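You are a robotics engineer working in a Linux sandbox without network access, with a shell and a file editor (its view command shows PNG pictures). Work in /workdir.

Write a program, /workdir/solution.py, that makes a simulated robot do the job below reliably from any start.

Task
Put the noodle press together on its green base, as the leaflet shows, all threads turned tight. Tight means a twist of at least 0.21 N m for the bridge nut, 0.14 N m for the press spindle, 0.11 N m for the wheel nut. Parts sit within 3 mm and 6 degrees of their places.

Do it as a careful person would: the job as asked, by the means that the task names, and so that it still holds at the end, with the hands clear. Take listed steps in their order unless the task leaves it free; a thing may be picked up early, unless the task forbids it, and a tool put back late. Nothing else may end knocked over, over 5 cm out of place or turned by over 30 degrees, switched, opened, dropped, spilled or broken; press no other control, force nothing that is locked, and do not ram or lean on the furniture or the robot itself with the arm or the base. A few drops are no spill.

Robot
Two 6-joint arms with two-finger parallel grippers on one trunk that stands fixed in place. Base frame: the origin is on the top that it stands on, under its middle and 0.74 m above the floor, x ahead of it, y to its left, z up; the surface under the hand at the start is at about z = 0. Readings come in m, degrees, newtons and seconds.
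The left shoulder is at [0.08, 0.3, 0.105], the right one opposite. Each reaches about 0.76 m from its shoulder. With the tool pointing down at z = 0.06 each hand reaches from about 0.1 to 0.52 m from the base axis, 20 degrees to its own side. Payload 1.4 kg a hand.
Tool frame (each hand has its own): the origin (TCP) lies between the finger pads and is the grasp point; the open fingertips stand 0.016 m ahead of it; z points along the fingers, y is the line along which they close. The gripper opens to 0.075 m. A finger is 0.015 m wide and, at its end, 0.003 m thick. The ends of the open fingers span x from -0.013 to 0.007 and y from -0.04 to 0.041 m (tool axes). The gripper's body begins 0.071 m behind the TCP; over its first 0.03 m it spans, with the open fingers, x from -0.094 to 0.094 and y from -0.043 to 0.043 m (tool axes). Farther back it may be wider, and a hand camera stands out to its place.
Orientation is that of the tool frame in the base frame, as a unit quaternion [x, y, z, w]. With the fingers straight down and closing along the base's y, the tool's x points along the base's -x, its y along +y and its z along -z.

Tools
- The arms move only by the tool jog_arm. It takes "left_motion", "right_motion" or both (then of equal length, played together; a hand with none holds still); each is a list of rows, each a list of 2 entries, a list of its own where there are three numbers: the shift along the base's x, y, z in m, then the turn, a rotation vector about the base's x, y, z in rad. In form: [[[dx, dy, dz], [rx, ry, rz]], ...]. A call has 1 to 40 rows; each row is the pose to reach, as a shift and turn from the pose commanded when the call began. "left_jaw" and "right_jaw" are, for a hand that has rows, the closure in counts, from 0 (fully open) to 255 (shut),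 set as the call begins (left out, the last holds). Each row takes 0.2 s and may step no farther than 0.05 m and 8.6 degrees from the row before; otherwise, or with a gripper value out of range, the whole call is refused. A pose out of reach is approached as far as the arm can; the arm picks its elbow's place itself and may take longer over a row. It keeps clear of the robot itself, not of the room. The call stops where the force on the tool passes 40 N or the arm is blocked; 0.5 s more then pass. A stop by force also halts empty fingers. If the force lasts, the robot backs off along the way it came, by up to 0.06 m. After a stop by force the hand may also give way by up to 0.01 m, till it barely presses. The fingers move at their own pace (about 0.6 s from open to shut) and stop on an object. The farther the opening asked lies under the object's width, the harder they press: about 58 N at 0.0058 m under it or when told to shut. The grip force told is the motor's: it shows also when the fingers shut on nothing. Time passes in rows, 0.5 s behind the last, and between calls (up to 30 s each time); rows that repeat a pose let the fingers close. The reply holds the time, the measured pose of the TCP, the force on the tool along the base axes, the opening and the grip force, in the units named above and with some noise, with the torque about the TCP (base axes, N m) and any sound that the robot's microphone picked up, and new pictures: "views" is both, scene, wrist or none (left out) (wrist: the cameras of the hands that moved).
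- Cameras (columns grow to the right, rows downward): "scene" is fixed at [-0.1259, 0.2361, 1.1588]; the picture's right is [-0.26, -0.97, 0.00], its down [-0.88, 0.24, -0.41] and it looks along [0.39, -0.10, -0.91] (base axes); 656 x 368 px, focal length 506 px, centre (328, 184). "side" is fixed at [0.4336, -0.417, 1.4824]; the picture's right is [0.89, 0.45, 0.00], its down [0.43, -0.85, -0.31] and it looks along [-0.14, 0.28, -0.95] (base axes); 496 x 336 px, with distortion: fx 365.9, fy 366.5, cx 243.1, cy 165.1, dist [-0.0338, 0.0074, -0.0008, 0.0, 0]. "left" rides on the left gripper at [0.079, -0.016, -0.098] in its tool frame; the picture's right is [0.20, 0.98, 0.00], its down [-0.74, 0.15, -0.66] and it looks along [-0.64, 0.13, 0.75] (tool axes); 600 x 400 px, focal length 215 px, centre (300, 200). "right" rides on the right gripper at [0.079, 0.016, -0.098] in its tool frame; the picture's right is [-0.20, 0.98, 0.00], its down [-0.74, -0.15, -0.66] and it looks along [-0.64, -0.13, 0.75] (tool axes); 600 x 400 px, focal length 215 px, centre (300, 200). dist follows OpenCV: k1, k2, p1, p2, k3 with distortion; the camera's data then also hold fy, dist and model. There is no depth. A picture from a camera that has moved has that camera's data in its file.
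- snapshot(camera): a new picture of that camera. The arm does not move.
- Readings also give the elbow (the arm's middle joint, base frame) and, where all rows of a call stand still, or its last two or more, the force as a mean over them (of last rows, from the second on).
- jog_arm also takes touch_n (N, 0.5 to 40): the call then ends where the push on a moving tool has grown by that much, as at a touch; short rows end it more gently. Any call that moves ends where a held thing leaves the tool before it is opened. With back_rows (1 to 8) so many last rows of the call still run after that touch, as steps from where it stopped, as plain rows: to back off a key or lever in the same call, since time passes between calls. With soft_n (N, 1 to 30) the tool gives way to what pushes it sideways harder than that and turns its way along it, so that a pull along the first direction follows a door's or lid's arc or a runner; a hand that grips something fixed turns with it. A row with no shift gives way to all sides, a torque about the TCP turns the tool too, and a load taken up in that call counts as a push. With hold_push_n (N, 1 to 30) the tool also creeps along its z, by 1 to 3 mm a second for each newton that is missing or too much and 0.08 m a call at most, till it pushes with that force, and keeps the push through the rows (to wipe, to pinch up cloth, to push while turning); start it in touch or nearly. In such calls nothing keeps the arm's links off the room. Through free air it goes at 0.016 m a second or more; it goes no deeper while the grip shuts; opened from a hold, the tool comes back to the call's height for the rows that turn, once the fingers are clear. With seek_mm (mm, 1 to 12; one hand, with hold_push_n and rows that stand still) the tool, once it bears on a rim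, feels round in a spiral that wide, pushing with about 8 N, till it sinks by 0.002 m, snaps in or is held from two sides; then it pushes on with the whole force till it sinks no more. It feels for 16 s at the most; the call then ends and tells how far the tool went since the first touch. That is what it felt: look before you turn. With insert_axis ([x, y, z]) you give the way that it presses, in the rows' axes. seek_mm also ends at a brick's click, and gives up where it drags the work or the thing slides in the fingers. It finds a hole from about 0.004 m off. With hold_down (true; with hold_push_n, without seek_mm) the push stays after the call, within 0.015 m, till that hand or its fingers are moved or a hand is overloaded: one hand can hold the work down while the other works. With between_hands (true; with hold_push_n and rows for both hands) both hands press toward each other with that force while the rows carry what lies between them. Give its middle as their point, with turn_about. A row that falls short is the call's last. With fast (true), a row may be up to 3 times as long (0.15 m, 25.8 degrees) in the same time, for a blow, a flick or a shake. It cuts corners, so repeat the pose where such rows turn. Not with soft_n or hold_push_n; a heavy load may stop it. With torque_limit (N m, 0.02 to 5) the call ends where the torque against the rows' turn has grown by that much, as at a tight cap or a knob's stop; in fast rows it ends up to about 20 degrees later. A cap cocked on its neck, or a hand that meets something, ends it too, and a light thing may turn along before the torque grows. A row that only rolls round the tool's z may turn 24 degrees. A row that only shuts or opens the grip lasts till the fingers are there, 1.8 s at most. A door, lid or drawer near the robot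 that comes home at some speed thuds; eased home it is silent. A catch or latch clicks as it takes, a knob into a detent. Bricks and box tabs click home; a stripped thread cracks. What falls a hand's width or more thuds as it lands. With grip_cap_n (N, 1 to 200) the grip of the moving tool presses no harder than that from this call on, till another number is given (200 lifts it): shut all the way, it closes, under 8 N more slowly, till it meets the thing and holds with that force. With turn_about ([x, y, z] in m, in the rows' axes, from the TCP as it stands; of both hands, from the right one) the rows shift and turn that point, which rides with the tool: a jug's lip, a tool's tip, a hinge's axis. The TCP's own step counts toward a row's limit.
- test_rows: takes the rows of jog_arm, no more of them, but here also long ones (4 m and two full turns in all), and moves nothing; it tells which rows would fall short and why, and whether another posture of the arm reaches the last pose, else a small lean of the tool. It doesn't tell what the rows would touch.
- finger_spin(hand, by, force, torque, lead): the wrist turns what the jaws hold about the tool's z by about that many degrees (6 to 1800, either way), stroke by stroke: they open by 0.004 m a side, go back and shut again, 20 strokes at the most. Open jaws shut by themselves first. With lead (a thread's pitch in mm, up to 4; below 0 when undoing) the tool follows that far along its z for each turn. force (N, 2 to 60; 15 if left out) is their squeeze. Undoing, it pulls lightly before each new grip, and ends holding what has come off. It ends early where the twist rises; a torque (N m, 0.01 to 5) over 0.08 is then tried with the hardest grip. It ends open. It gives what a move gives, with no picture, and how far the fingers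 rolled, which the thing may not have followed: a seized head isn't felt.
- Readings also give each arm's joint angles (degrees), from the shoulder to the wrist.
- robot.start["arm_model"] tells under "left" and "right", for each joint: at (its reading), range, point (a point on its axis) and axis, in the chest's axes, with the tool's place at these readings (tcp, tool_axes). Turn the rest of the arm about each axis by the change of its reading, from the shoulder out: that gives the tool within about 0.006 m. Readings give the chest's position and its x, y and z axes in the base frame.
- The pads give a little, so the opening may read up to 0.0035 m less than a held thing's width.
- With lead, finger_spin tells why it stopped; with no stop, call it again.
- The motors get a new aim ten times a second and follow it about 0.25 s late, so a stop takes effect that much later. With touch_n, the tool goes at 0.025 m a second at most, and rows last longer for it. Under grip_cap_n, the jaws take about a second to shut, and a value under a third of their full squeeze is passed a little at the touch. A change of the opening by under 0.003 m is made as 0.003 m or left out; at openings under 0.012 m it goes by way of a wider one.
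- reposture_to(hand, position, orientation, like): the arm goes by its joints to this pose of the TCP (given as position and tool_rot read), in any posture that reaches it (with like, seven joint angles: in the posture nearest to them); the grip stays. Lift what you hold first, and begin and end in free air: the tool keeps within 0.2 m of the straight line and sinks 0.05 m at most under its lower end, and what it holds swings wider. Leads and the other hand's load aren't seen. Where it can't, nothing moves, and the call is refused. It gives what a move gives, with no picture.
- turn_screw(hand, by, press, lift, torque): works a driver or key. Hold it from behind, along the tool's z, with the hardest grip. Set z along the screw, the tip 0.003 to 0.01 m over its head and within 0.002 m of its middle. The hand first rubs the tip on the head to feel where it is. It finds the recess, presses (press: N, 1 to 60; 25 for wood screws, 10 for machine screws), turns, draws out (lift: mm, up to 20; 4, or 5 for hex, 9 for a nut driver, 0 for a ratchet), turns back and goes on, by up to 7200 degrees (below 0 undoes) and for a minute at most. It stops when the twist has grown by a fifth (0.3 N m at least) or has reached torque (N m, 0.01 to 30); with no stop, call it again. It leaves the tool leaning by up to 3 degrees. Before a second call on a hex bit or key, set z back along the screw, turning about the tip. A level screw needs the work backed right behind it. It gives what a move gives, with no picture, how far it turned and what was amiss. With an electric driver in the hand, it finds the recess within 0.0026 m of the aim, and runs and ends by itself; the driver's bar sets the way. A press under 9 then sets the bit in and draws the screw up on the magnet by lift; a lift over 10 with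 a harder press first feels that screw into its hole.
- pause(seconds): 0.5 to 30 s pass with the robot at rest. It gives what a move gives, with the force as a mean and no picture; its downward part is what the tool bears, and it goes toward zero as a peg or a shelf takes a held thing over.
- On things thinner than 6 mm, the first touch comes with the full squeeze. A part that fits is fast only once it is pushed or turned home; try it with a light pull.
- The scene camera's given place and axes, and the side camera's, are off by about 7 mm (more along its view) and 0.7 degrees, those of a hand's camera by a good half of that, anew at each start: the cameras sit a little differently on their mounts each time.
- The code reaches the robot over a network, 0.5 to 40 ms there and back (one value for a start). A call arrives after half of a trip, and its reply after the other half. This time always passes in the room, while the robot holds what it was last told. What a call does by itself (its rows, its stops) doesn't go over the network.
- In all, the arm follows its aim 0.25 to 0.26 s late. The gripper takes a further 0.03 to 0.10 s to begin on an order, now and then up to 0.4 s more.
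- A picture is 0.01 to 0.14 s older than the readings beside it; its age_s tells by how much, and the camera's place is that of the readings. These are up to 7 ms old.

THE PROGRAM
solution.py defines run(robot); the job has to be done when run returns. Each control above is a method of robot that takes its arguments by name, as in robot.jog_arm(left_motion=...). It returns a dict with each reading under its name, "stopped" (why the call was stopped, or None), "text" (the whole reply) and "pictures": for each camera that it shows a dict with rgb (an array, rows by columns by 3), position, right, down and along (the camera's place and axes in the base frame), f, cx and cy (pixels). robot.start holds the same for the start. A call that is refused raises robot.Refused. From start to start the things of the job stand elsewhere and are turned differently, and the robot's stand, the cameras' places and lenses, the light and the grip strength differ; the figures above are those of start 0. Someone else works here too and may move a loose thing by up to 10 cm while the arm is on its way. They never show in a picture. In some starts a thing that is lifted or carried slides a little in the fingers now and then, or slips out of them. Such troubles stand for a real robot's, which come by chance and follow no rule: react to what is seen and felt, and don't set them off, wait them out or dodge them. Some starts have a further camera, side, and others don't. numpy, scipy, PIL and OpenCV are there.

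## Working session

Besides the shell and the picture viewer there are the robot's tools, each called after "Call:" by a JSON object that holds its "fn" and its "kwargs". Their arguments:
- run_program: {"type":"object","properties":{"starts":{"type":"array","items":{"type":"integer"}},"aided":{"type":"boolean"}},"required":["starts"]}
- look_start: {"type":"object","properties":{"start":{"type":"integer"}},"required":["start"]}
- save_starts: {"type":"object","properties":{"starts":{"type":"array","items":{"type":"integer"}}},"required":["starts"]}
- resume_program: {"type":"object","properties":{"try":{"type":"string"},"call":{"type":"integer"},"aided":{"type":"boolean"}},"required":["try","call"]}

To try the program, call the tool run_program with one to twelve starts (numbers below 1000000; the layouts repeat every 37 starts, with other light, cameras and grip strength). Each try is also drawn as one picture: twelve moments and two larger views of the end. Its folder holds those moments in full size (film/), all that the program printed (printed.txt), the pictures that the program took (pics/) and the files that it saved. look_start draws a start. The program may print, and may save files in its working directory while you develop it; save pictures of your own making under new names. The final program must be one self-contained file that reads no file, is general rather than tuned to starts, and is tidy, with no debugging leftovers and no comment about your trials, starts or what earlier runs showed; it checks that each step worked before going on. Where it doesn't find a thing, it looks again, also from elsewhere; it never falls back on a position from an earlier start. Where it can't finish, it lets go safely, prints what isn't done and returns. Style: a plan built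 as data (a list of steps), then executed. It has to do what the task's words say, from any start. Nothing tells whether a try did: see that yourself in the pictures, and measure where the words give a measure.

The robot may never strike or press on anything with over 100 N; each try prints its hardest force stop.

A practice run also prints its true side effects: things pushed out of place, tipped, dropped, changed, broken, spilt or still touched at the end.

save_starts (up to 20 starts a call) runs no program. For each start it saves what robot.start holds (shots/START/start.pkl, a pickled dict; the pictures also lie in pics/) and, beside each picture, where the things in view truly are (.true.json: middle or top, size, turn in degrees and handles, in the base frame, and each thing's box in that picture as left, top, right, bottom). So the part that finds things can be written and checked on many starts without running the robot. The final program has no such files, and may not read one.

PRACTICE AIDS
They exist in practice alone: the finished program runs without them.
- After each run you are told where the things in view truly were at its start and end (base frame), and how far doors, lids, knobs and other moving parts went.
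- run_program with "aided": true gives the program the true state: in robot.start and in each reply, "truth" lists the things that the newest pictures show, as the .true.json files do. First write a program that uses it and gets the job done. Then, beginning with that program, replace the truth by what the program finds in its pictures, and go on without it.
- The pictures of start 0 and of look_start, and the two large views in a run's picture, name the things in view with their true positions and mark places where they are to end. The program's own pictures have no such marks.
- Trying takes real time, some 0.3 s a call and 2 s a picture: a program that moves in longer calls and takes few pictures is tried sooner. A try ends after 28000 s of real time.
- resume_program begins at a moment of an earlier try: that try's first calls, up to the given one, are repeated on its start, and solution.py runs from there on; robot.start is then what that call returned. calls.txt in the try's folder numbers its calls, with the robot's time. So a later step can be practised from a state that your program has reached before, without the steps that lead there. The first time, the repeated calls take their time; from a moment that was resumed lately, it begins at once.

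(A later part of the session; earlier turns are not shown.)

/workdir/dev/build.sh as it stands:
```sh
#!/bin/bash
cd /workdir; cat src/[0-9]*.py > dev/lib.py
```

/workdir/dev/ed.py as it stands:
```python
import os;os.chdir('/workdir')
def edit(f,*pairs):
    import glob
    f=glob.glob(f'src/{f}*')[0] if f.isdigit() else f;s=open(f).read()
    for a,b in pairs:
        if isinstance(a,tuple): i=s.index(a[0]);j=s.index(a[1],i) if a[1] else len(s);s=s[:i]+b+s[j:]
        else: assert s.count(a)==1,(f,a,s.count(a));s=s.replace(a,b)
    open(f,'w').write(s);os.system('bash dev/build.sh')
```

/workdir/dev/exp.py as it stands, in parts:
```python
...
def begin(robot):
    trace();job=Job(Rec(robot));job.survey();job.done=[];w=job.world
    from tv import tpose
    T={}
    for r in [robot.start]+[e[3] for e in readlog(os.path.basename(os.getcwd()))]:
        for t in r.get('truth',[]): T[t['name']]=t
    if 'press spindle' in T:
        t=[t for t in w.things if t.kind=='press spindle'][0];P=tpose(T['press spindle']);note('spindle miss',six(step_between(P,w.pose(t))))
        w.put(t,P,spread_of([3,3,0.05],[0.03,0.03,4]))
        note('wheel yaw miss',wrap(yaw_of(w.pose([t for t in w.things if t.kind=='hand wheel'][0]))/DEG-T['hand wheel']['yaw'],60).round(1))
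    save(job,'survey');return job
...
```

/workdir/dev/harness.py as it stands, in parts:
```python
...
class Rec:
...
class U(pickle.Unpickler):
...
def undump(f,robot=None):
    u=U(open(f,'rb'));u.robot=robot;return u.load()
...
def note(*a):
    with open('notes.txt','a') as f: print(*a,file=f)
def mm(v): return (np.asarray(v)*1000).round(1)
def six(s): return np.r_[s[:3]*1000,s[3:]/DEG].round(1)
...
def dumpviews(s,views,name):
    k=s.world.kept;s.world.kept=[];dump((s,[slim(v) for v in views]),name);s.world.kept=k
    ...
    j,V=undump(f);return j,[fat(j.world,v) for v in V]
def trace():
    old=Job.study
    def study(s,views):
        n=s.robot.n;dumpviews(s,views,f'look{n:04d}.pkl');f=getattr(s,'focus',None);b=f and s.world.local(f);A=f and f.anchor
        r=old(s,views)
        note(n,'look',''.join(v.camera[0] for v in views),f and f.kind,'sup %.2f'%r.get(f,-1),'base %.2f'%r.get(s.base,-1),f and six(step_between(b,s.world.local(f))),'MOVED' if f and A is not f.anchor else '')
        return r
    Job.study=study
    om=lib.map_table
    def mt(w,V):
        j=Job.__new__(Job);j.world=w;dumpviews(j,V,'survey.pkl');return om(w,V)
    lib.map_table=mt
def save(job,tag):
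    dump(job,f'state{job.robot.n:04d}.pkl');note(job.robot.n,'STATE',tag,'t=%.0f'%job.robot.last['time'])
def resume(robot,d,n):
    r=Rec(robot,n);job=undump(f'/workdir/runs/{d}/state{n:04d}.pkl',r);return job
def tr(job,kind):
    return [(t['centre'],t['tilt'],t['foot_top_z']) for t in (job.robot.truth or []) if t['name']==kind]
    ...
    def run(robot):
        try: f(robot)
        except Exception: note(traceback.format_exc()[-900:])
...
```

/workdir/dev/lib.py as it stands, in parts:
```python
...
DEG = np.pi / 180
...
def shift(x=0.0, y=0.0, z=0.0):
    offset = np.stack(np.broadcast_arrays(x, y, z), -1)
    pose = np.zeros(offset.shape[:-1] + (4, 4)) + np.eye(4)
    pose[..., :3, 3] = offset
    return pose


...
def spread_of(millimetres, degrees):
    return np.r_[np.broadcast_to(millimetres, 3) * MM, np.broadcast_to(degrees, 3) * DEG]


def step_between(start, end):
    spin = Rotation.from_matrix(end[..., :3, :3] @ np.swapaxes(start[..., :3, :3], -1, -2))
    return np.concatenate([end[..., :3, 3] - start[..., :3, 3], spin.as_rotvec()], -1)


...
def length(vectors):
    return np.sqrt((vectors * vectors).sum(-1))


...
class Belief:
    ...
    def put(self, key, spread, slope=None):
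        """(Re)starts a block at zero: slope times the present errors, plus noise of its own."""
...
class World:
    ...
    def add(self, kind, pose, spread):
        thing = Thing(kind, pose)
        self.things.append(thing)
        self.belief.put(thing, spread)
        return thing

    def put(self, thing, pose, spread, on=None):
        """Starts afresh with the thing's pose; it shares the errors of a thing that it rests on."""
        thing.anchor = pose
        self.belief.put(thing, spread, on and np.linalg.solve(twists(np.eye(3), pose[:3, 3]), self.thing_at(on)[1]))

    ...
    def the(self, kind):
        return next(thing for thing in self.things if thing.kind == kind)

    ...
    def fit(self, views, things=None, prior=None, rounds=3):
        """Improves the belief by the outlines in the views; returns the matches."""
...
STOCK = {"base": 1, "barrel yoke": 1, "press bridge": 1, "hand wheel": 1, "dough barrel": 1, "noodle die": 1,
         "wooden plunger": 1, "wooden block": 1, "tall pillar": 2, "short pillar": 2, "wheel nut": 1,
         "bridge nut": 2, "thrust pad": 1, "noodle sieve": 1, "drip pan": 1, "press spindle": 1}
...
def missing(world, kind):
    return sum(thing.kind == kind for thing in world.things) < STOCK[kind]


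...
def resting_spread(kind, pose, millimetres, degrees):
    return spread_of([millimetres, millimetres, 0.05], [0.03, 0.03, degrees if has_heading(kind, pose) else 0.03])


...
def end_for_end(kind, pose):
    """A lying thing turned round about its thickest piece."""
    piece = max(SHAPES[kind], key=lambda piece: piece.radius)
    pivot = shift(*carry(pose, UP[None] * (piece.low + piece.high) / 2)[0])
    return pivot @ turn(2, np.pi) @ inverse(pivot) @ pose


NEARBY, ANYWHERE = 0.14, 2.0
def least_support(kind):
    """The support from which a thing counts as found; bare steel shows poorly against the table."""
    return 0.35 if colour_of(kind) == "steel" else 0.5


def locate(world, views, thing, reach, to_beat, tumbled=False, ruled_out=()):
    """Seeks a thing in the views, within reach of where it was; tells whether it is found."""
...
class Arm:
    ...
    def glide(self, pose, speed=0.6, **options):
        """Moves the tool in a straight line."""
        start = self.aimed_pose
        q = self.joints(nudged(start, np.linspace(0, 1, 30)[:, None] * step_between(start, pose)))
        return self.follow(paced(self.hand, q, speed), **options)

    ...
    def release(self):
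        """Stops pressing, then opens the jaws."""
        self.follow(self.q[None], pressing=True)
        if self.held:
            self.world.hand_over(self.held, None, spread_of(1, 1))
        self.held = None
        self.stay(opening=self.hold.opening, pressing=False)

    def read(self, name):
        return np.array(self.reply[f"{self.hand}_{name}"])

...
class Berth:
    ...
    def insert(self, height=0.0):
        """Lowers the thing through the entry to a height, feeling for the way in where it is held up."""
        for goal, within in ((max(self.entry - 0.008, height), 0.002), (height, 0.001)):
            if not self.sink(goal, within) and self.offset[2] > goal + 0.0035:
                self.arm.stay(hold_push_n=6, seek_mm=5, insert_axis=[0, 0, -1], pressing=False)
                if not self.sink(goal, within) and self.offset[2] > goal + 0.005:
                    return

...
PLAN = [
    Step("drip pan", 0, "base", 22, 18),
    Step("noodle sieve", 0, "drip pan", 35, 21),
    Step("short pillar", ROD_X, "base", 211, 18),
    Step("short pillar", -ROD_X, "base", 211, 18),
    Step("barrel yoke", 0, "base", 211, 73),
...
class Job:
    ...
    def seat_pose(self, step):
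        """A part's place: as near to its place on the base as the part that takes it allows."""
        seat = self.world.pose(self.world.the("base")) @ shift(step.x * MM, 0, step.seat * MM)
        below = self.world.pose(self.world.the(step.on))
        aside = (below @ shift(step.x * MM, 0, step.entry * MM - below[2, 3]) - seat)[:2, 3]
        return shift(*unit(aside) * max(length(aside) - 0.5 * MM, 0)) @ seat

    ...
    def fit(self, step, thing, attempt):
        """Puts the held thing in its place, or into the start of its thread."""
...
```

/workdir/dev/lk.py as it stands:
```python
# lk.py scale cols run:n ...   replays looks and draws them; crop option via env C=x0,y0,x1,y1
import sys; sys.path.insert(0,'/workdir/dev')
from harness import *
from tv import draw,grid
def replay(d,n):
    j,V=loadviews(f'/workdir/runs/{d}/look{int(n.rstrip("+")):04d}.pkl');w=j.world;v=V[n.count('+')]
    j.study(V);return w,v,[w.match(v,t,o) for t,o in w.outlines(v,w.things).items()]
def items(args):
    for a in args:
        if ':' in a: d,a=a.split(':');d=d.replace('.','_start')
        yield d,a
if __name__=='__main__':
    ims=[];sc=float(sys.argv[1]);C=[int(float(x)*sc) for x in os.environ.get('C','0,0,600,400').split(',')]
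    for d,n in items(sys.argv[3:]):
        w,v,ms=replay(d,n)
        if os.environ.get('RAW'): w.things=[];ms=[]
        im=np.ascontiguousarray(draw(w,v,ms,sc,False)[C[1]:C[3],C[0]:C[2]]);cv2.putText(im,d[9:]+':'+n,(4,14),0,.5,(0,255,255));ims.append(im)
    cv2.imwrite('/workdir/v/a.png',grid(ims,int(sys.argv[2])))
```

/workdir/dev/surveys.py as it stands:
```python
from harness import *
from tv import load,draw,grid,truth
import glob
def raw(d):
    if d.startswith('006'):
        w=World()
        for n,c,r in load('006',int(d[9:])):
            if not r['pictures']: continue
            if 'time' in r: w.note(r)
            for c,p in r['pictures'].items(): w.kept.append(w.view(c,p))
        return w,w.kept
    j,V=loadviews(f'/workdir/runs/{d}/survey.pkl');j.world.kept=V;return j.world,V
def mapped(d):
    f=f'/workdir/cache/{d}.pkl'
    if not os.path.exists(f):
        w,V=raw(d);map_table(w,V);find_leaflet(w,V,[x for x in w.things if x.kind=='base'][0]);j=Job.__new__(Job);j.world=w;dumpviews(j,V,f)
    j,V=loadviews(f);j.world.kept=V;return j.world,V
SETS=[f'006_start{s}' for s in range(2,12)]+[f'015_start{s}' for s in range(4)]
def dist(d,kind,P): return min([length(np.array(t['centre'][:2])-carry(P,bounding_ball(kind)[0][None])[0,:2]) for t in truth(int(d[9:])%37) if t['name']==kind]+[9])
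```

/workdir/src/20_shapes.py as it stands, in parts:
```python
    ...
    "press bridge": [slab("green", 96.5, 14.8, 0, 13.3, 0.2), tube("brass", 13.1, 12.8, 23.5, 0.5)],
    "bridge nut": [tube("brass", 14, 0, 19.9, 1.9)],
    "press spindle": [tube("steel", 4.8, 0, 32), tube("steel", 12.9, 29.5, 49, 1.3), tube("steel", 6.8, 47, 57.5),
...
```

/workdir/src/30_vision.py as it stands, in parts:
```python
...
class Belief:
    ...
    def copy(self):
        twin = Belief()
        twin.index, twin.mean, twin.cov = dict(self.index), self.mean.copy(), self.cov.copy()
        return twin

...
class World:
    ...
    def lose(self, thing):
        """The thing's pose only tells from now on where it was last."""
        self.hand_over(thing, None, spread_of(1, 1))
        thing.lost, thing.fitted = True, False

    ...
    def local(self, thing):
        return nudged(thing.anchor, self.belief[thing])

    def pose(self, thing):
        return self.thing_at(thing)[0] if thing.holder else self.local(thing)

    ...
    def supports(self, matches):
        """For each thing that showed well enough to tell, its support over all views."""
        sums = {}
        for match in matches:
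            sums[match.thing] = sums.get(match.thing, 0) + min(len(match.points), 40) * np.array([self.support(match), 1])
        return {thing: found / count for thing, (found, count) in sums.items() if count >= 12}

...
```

```bash
cd /workdir; python - <<'E'
import sys;sys.path.insert(0,'dev')
from ed import edit
edit('dev/harness.py',(('def trace():','def save('),'''def wrap_method(cls,name,after=None,before=None):
    old=getattr(cls,name)
    def new(s,*a,**k):
        if before: before(s,*a)
        r=old(s,*a,**k)
        if after: after(s,r,*a)
        return r
    setattr(cls,name,new)
def say(b,tag):
    arm=b.arm;r=arm.reply;h=arm.hand
    note(arm.robot.n,tag,mm(b.offset),round(b.swung/DEG),r[h+'_force'],r[h+'_torque'][2],mm(r[h+'_gripper_width']),r[h+'_finger_force'])
def tilt(hold): return round(np.degrees(np.arccos(-hold.pose[2,2]))*-np.sign(hold.pose[2,0]+1e-9))
def trace():
    lib.print=lambda *a:note('TROUBLE',*a)
    old=Job.study
    def study(s,views):
        n=s.robot.n;dumpviews(s,views,f'look{n:04d}.pkl');f=getattr(s,'focus',None);b=f and s.world.local(f);A={t:(t.anchor,s.world.local(t)) for t in s.world.things}
        r=old(s,views);M=[(t.kind,mm((s.world.local(t)-A[t][1])[:2,3]).tolist()) for t in A if t is not f and length((s.world.local(t)-A[t][1])[:3,3])>0.006]
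        note(n,'look',''.join(v.camera[0] for v in views),'sup %.2f'%r.get(f,-1),'base %.2f'%r.get(s.world.the('base'),-1),f and six(step_between(b,s.world.local(f))),'ALT' if f and A[f][0] is not f.anchor else '',*(['OTHERS',M] if M else []))
        return r
    Job.study=study
    om=lib.map_table
    def mt(w,V):
        j=Job.__new__(Job);j.world=w;dumpviews(j,V,'survey.pkl');return om(w,V)
    lib.map_table=mt
    wrap_method(Job,'survey',lambda s,r:(note('lost',[t.kind for t in s.world.things if t.lost]),save(s,'survey')))
    wrap_method(Job,'do',lambda s,r,step:(note('PLACED',step.kind,[t for t in tr(s,step.kind) if t[2][0]>0.01]),save(s,'done %d'%PLAN.index(step))),lambda s,step:note('STEP',PLAN.index(step),step.kind))
    for m in ('take','fit','screw'): wrap_method(Job,m,None,lambda s,step,thing,*a:setattr(s,'focus',thing))
    wrap_method(Job,'screw',None,lambda s,*a:save(s,'screw'))
    wrap_method(Job,'find',lambda s,r,t:note(s.robot.n,'FOUND',s.world.pose(t)[:3,3].round(3),s.world.pose(t)[2,2].round(1),tr(s,t.kind)),lambda s,t:(note(s.robot.n,'FIND'),save(s,'find')))
    wrap_method(Job,'pick',lambda s,r,t,x:save(s,'picked %.1f'%mm(s.arms[x.hand].opening)),lambda s,t,x:note(s.robot.n,'choose',x.hand,tilt(x.hold),'' if x.goal is None else x.goal[:2,3].round(2)))
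    wrap_method(Berth,'insert',lambda b,r,*a:say(b,'inserted'))
    wrap_method(Berth,'key',lambda b,r:say(b,'keyed'))
    wrap_method(Berth,'start_thread',lambda b,r:say(b,'pulled'))
    wrap_method(Berth,'tighten',lambda b,r,*a:say(b,'TIGHT %.0f'%(r/DEG)),lambda b,*a:note('stroke',b.arm.hand,tilt(b.arm.hold),round(b.stroke/DEG)))
    wrap_method(Arm,'mean',lambda s,r,*a:note(s.robot.n,'twist %.2f'%r[2],s.read('finger_force')))
'''),
("job=undump(f'/workdir/runs/{d}/state{n:04d}.pkl',r);return job","job=undump(f'/workdir/runs/{d}/state{n:04d}.pkl',r);trace();return job"))
open('dev/exp.py','w').write('''from harness import *
@guarded
def whole(robot):
    trace();lib.run(Rec(robot));note('END')
''')
E
cd dev; cat > t21.py <<'E'
from surveys import *
for d in (sys.argv[2:] or SETS)[int(sys.argv[1])::2]:
    w,V=mapped(d);j=Job.__new__(Job);j.world=w;t0=time.time()
    for kind in STOCK:
        while missing(w, kind):
            w.lose(w.add(kind, np.eye(4), spread_of(1, 1)));locate(w,V,w.things[-1],ANYWHERE,least_support(kind))
    x=w.the('press spindle');P=w.pose(x);B=w.belief;S=[]
    for g in (P,end_for_end(x.kind,P)):
        w.belief=B.copy();w.put(x,g,resting_spread(x.kind,g,2,4));S.append(w.supports(w.fit(V,[x])).get(x,0))
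    print(d,[(t.kind,t.lost) for t in w.things if t.lost or 0.015<dist(d,t.kind,w.pose(t))<9],np.round(S,2),round(time.time()-t0),flush=True)
E
export OMP_NUM_THREADS=1; (python t21.py 0 > /tmp/a0 2>&1 & python t21.py 1 > /tmp/a1 2>&1; wait); cat /tmp/a0 /tmp/a1 | tail -30; cd ..; C=100,120,500,400 python dev/lk.py 2 1 016.3:655; head -3 runs/016_start3/calls.txt
```

```text
006_start2 [] [0.62 0.49] 20
006_start4 [] [0.79 0.5 ] 21
006_start6 [] [0.78 0.44] 20
006_start8 [] [0.44 0.62] 20
006_start10 [] [0.65 0.43] 21
015_start0 [] [0.64 0.42] 22
015_start2 [] [0.6  0.43] 21
006_start3 [] [0.68 0.54] 22
006_start5 [] [0.73 0.41] 21
006_start7 [] [0.63 0.47] 19
006_start9 [] [0.66 0.43] 20
006_start11 [] [0.61 0.43] 20
015_start1 [] [0.75 0.49] 22
015_start3 [] [0.68 0.55] 21
1 3.2 s jog_arm
2 6.2 s jog_arm
3 8.7 s jog_armTraceback (most recent call last):
  File "/workdir/dev/lk.py", line 15, in <module>
    w,v,ms=replay(d,n)
           ~~~~~~^^^^^
  File "/workdir/dev/lk.py", line 6, in replay
    j,V=loadviews(f'/workdir/runs/{d}/look{int(n.rstrip("+")):04d}.pkl');w=j.world;v=V[n.count('+')]
        ~~~~~~~~~^^^^^^^^^^^^^^^^^^^^^^^^^^^^^^^^^^^^^^^^^^^^^^^^^^^^^^^
  File "/workdir/dev/harness.py", line 43, in loadviews
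    j,V=undump(f);return j,[fat(j.world,v) for v in V]
        ~~~~~~^^^
  File "/workdir/dev/harness.py", line 25, in undump
    u=U(open(f,'rb'));u.robot=robot;return u.load()
                                           ~~~~~~^^
AttributeError: Can't get attribute 'Seat' on <module 'exp' from '/workdir/dev/exp.py'>
```

View /workdir/v/a.png

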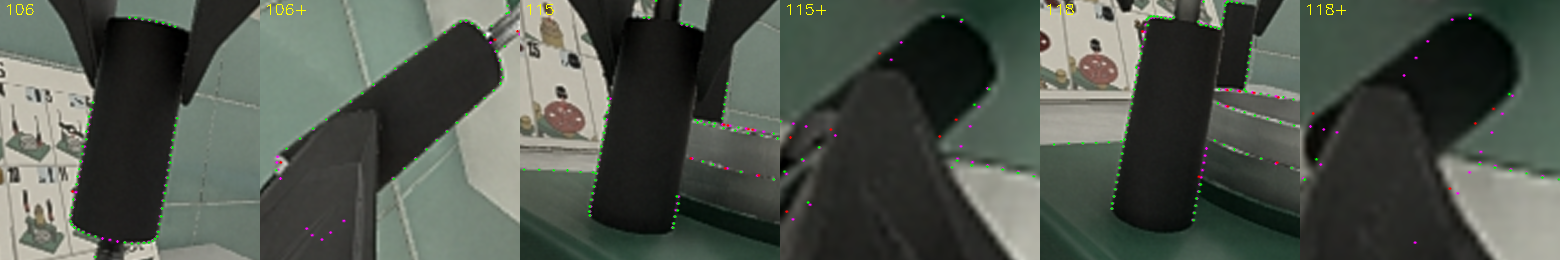

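```bash
cd /workdir; echo "class Seat: pass" >> dev/exp.py; cat > solution.py <<'E'
import sys; sys.path.insert(0,'/workdir/dev')
from exp import *
@guarded
def run(robot):
    job=resume(robot,'015_start3',541);w=job.world;arm=job.arms['left'];del job.berth
    for t in job.done: t.fitted=True
    for a in job.arms.values(): a.hold=HOLDS['bridge nut'][0]
    t=arm.held;arm.release();w.put(t,job.seat_pose(PLAN[12]),spread_of(1,1));arm.glide(shift(z=0.04)@arm.pose)
    lib.ATTEMPTS=3
    for step in PLAN[14:]: job.do(step)
E
```

```text
(no output)
```

Call:
{"fn": "resume_program", "kwargs": {"try": "015_start3", "call": 541, "aided": true}}

```text
start 3: the program ran to its end; ended at 2135 s after 339 calls; force stops 0; side effects: none; picture: runs/017_start3/film.png
truly, at the start (base frame, m): drip pan middle [0.164, 0.414, 0.009], turned 7.0 degrees; noodle sieve middle [0.2, 0.666, 0.013], turned 20.0 degrees; barrel yoke middle [0.364, 0.481, 0.008], turned -87.0 degrees; noodle die middle [0.138, 0.154, 0.007], turned 158.0 degrees; dough barrel middle [0.098, -0.064, 0.03], turned -70.0 degrees; wooden plunger middle [0.614, -0.148, 0.04], turned 41.0 degrees; thrust pad middle [0.274, -0.128, 0.009], turned 84.0 degrees; press bridge middle [0.498, 0.526, 0.012], turned 97.0 degrees; short pillar middle [0.236, -0.065, 0.028], turned -7.0 degrees; tall pillar middle [0.34, 0.072, 0.05], turned -87.0 degrees; short pillar middle [0.109, -0.166, 0.028], turned 101.0 degrees; tall pillar middle [0.483, 0.089, 0.05], turned -93.0 degrees; hand wheel middle [0.459, 0.738, 0.006], turned -140.0 degrees; bridge nut middle [0.225, 0.133, 0.01], turned 115.0 degrees; bridge nut middle [0.338, -0.146, 0.01], turned -64.0 degrees; press spindle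 middle [0.391, 0.067, 0.013], turned 76.0 degrees
truly, at the end (base frame, m): drip pan middle [0.359, 0.25, 0.027], turned 5.0 degrees; noodle sieve middle [0.358, 0.249, 0.034], turned -77.0 degrees; barrel yoke middle [0.36, 0.251, 0.081], turned -90.0 degrees; noodle die middle [0.36, 0.251, 0.09], turned -72.0 degrees; dough barrel middle [0.36, 0.251, 0.116], turned 49.0 degrees; wooden plunger middle [0.361, 0.251, 0.126], turned 78.0 degrees; thrust pad middle [0.361, 0.251, 0.167], turned 136.0 degrees; press bridge middle [0.36, 0.25, 0.195], turned 89.0 degrees; short pillar middle [0.36, 0.332, 0.046], turned 63.0 degrees; tall pillar middle [0.36, 0.168, 0.133], turned -78.0 degrees; short pillar middle [0.36, 0.168, 0.046], turned 172.0 degrees; tall pillar middle [0.36, 0.332, 0.133], turned -113.0 degrees; hand wheel middle [0.36, 0.25, 0.231], turned -167.0 degrees; bridge nut middle [0.36, 0.332, 0.207], turned -120.0 degrees; bridge nut middle [0.338, -0.146, 0.01], turned -64.0 degrees; press spindle middle [0.36, 0.25, 0.212], turned -119.0 degrees
```

```bash
cd /workdir; cat runs/017_start3/notes.txt | cut -c1-180 | tail -60
```

```text
630 look l sup 0.78 base 0.77 [ 0.9  0.  -1.3 -0.2  2.1 -0.2] 
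630 STATE picked 25.0 t=1323
634 look lr sup 0.72 base -1.00 [-0.5  0.3  0.7 -0.1 -2.2  0.4] 
636 look lr sup 0.69 base -1.00 [ 0.   0.   0.1 -0.3 -1.1 -0. ] 
639 inserted [-0.3 -0.4  9.6] 0 [0.4, -3.3, 2.1] 0.04 25.0 55.3
640 look lr sup 0.69 base 0.81 [ 0.  -0.1 -0.4  0.6  1.5 -0.1] ALT
642 pulled [ 0.7  0.6 10. ] -116 [0.7, -4.3, -5.5] 0.07 25.0 54.3
646 look lr sup 0.75 base 0.55 [-1.   0.   0.4 -0.2 -0.2 -0. ] 
647 STATE screw t=1360
655 look lr sup 0.70 base 0.89 [ 0.2 -0.1  0.1  0.2  0.2  0.1] 
stroke left 65 115
694 !! stopped in row 18 (left hand): the torque grew by the amount asked; the commanded pose is now the measured one
700 twist 0.17 20.3
705 twist 0.18 25.4
710 twist 0.18 32.0
715 twist 0.18 36.5
720 twist 0.21 55.1
725 twist 0.26 55.2
725 TIGHT 2124 [2.7 0.6 4. ] -19 [1.2, -0.5, 0.7] 0.17 24.8 55.2
729 look lr sup 0.67 base 0.96 [-0.6 -0.7 -0.6  0.3  0.2  0. ] 
PLACED press spindle [([0.36, 0.25, 0.212], 0, [0.176, 0.247])]
730 STATE done 14 t=1697
STEP 15 hand wheel
730 choose left 42 
735 look l sup 0.86 base -1.00 [-0.2 -0.4  0.1 -0.1  0.   3.4] ALT
737 look l sup 0.95 base -1.00 [ 0.2  0.1 -0.  -0.   0.   3.8] ALT
743 look l sup 0.96 base -1.00 [ 0.1  0.2  0.8 -0.4  0.2  1. ] 
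743 STATE picked 6.7 t=1719
747 look lr sup 0.93 base -1.00 [ 0.6 -0.3 -0.4  0.4  0.2 -1.3] 
749 look lr sup 0.93 base 0.91 [ 0.  -0.1 -0.2 -0.  -0.  -0.9] 
754 inserted [-0.2  0.7  8.7] 0 [1.7, -0.2, 0.6] -0.04 6.5 55.0
759 keyed [-0.6  1.1  0.9] -16 [1.2, -0.1, 1.8] -0.03 6.7 55.0
760 look lr sup 0.76 base 0.81 [ 0.2 -0.   0.1 -0.6 -0.3  0.5] 
764 look lr sup 0.85 base 0.76 [-0.3 -0.6 -0.8  0.2 -0.1 -2.9] ALT
PLACED hand wheel [([0.36, 0.25, 0.231], 0, [0.225, 0.237])]
765 STATE done 15 t=1752
STEP 16 wheel nut
765 choose left 46 
770 look l sup 0.99 base -1.00 [-1.   0.5  0.2 -0.1 -0.2 -0. ] 
772 look l sup 0.97 base -1.00 [-0.1  0.6  0.  -0.2 -0.2 -0. ] 
778 look l sup 0.94 base -1.00 [ 0.2 -0.1 -0.3  0.2  0.3 -0.1] 
778 STATE picked 22.5 t=1772
782 look lr sup 0.92 base -1.00 [-1.  -0.   1.5  0.1 -0.7 -0.2] 
784 look lr sup 0.88 base -1.00 [ 0.1  0.  -0.2 -0.   0.   0. ] 
789 inserted [0.3 0.5 5. ] 0 [-0.7, -0.5, -1.1] 0.06 22.5 54.9
790 look lr sup 0.54 base -1.00 [-0.   0.1  0.1 -0.1 -0.5  0.2] 
792 pulled [0.4 1.2 5.5] -94 [0.5, 0.9, 0.2] -0.04 22.5 55.6
796 look lr sup 0.76 base -1.00 [-0.3  0.1 -0.2 -0.1 -0.2  0. ] 
797 STATE screw t=1805
804 look lr sup 0.78 base -1.00 [ 0.4 -0.9  0.   0.3 -0.1  0. ] 
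stroke left 42 85
855 !! stopped in row 8 (left hand): the torque grew by the amount asked; the commanded pose is now the measured one
860 twist 0.14 16.6
865 twist 0.12 26.6
870 twist 0.21 27.9
875 twist 0.21 28.3
875 TIGHT 2104 [1.  0.5 1.1] -18 [0.7, -0.7, -0.2] 0.16 23.1 28.3
879 look lr sup 0.77 base 0.88 [ 0.4 -0.  -0.6  0.2 -0.1 -0.1] 
PLACED wheel nut []
880 STATE done 16 t=2135
```

```bash
cd /workdir; wc -l src/*; cat dev/build.sh; cat dev/exp.py; cat dev/harness.py; ls runs | tail -5
```

```text
    23 src/00_head.py
   153 src/10_geom.py
   218 src/20_shapes.py
   527 src/30_vision.py
   295 src/40_find.py
   256 src/50_motion.py
   180 src/60_plan.py
   112 src/65_berth.py
   359 src/70_job.py
  2123 total
#!/bin/bash
cd /workdir; cat src/[0-9]*.py > dev/lib.py
from harness import *
@guarded
def whole(robot):
    trace();lib.run(Rec(robot));note('END')
class Seat: pass
import pickle, sys, os, time, io, traceback
import lib
from lib import *
np.set_printoptions(suppress=True,linewidth=200)
class Rec:
    def __init__(s,robot,n=0): s.robot=robot;s.n=n;s.log=[];s.start=robot.start;s.Refused=robot.Refused;s.truth=robot.start.get('truth');s.last=robot.start
    def __getattr__(s,name):
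        if name.startswith('__'): raise AttributeError(name)
        def call(**k):
            t=time.time();r=getattr(s.robot,name)(**k);s.n+=1;r['wall']=(t,time.time()-t)
            if r.get('pictures') and 'truth' in r: s.truth=r['truth']
            if 'time' in r: s.last=r
            if name=='jog_arm' and extra(r) and not r['pictures']: note(s.n,'!!',extra(r)[:200])
            with open('log.pkl','ab') as f: pickle.dump((s.n,name,k,{a:b for a,b in r.items() if a!='pictures'}),f)
            return r
        return call
class P(pickle.Pickler):
    def persistent_id(s,o): return 'robot' if isinstance(o,Rec) else None
class U(pickle.Unpickler):
    robot=None
    def persistent_load(s,i): return s.robot
def dump(o,f):
    with open(f,'wb') as g: P(g).dump(o)
def undump(f,robot=None):
    u=U(open(f,'rb'));u.robot=robot;return u.load()
def readlog(d):
    f=open(f'/workdir/runs/{d}/log.pkl','rb');o=[]
    while True:
        try:o.append(pickle.load(f))
        except EOFError: return o
def note(*a):
    with open('notes.txt','a') as f: print(*a,file=f)
def mm(v): return (np.asarray(v)*1000).round(1)
def six(s): return np.r_[s[:3]*1000,s[3:]/DEG].round(1)
def slim(v):
    import copy
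    u=copy.copy(v);u.white=np.float32(v.raw.reshape(-1,3).max(0)/v.rgb.reshape(-1,3).max(0));u.rgb=u.open=None;return u
def fat(w,v):
    v.develop(v.white);v.mask_gripper(w.mount(v.camera) if v.camera in SIDE else None);return v
def dumpviews(s,views,name):
    k=s.world.kept;s.world.kept=[];dump((s,[slim(v) for v in views]),name);s.world.kept=k
def loadviews(f):
    j,V=undump(f);return j,[fat(j.world,v) for v in V]
def wrap_method(cls,name,after=None,before=None):
    old=getattr(cls,name)
    def new(s,*a,**k):
        if before: before(s,*a)
        r=old(s,*a,**k)
        if after: after(s,r,*a)
        return r
    setattr(cls,name,new)
def say(b,tag):
    arm=b.arm;r=arm.reply;h=arm.hand
    note(arm.robot.n,tag,mm(b.offset),round(b.swung/DEG),r[h+'_force'],r[h+'_torque'][2],mm(r[h+'_gripper_width']),r[h+'_finger_force'])
def tilt(hold): return round(np.degrees(np.arccos(-hold.pose[2,2]))*-np.sign(hold.pose[2,0]+1e-9))
def trace():
    lib.print=lambda *a:note('TROUBLE',*a)
    old=Job.study
    def study(s,views):
        n=s.robot.n;dumpviews(s,views,f'look{n:04d}.pkl');f=getattr(s,'focus',None);b=f and s.world.local(f);A={t:(t.anchor,s.world.local(t)) for t in s.world.things}
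        r=old(s,views);M=[(t.kind,mm((s.world.local(t)-A[t][1])[:2,3]).tolist()) for t in A if t is not f and length((s.world.local(t)-A[t][1])[:3,3])>0.006]
        note(n,'look',''.join(v.camera[0] for v in views),'sup %.2f'%r.get(f,-1),'base %.2f'%r.get(s.world.the('base'),-1),f and six(step_between(b,s.world.local(f))),'ALT' if f and A[f][0] is not f.anchor else '',*(['OTHERS',M] if M else []))
        return r
    Job.study=study
    om=lib.map_table
    def mt(w,V):
        j=Job.__new__(Job);j.world=w;dumpviews(j,V,'survey.pkl');return om(w,V)
    lib.map_table=mt
    wrap_method(Job,'survey',lambda s,r:(note('lost',[t.kind for t in s.world.things if t.lost]),save(s,'survey')))
    wrap_method(Job,'do',lambda s,r,step:(note('PLACED',step.kind,[t for t in tr(s,step.kind) if t[2][0]>0.01]),save(s,'done %d'%PLAN.index(step))),lambda s,step:note('STEP',PLAN.index(step),step.kind))
    for m in ('take','fit','screw'): wrap_method(Job,m,None,lambda s,step,thing,*a:setattr(s,'focus',thing))
    wrap_method(Job,'screw',None,lambda s,*a:save(s,'screw'))
    wrap_method(Job,'find',lambda s,r,t:note(s.robot.n,'FOUND',s.world.pose(t)[:3,3].round(3),s.world.pose(t)[2,2].round(1),tr(s,t.kind)),lambda s,t:(note(s.robot.n,'FIND'),save(s,'find')))
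    wrap_method(Job,'pick',lambda s,r,t,x:save(s,'picked %.1f'%mm(s.arms[x.hand].opening)),lambda s,t,x:note(s.robot.n,'choose',x.hand,tilt(x.hold),'' if x.goal is None else x.goal[:2,3].round(2)))
    wrap_method(Berth,'insert',lambda b,r,*a:say(b,'inserted'))
    wrap_method(Berth,'key',lambda b,r:say(b,'keyed'))
    wrap_method(Berth,'start_thread',lambda b,r:say(b,'pulled'))
    wrap_method(Berth,'tighten',lambda b,r,*a:say(b,'TIGHT %.0f'%(r/DEG)),lambda b,*a:note('stroke',b.arm.hand,tilt(b.arm.hold),round(b.stroke/DEG)))
    wrap_method(Arm,'mean',lambda s,r,*a:note(s.robot.n,'twist %.2f'%r[2],s.read('finger_force')))
def save(job,tag):
    dump(job,f'state{job.robot.n:04d}.pkl');note(job.robot.n,'STATE',tag,'t=%.0f'%job.robot.last['time'])
def resume(robot,d,n):
    r=Rec(robot,n);job=undump(f'/workdir/runs/{d}/state{n:04d}.pkl',r);trace();return job
def tr(job,kind):
    return [(t['centre'],t['tilt'],t['foot_top_z']) for t in (job.robot.truth or []) if t['name']==kind]
def extra(r):
    return ' | '.join(l for l in r['text'].split('\n') if not l.startswith(('time','left_','right_','chest','left joints','right joints')))
def guarded(f):
    def run(robot):
        try: f(robot)
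        except Exception: note(traceback.format_exc()[-900:])
    return run
015_start1
015_start2
015_start3
016_start3
017_start3
```

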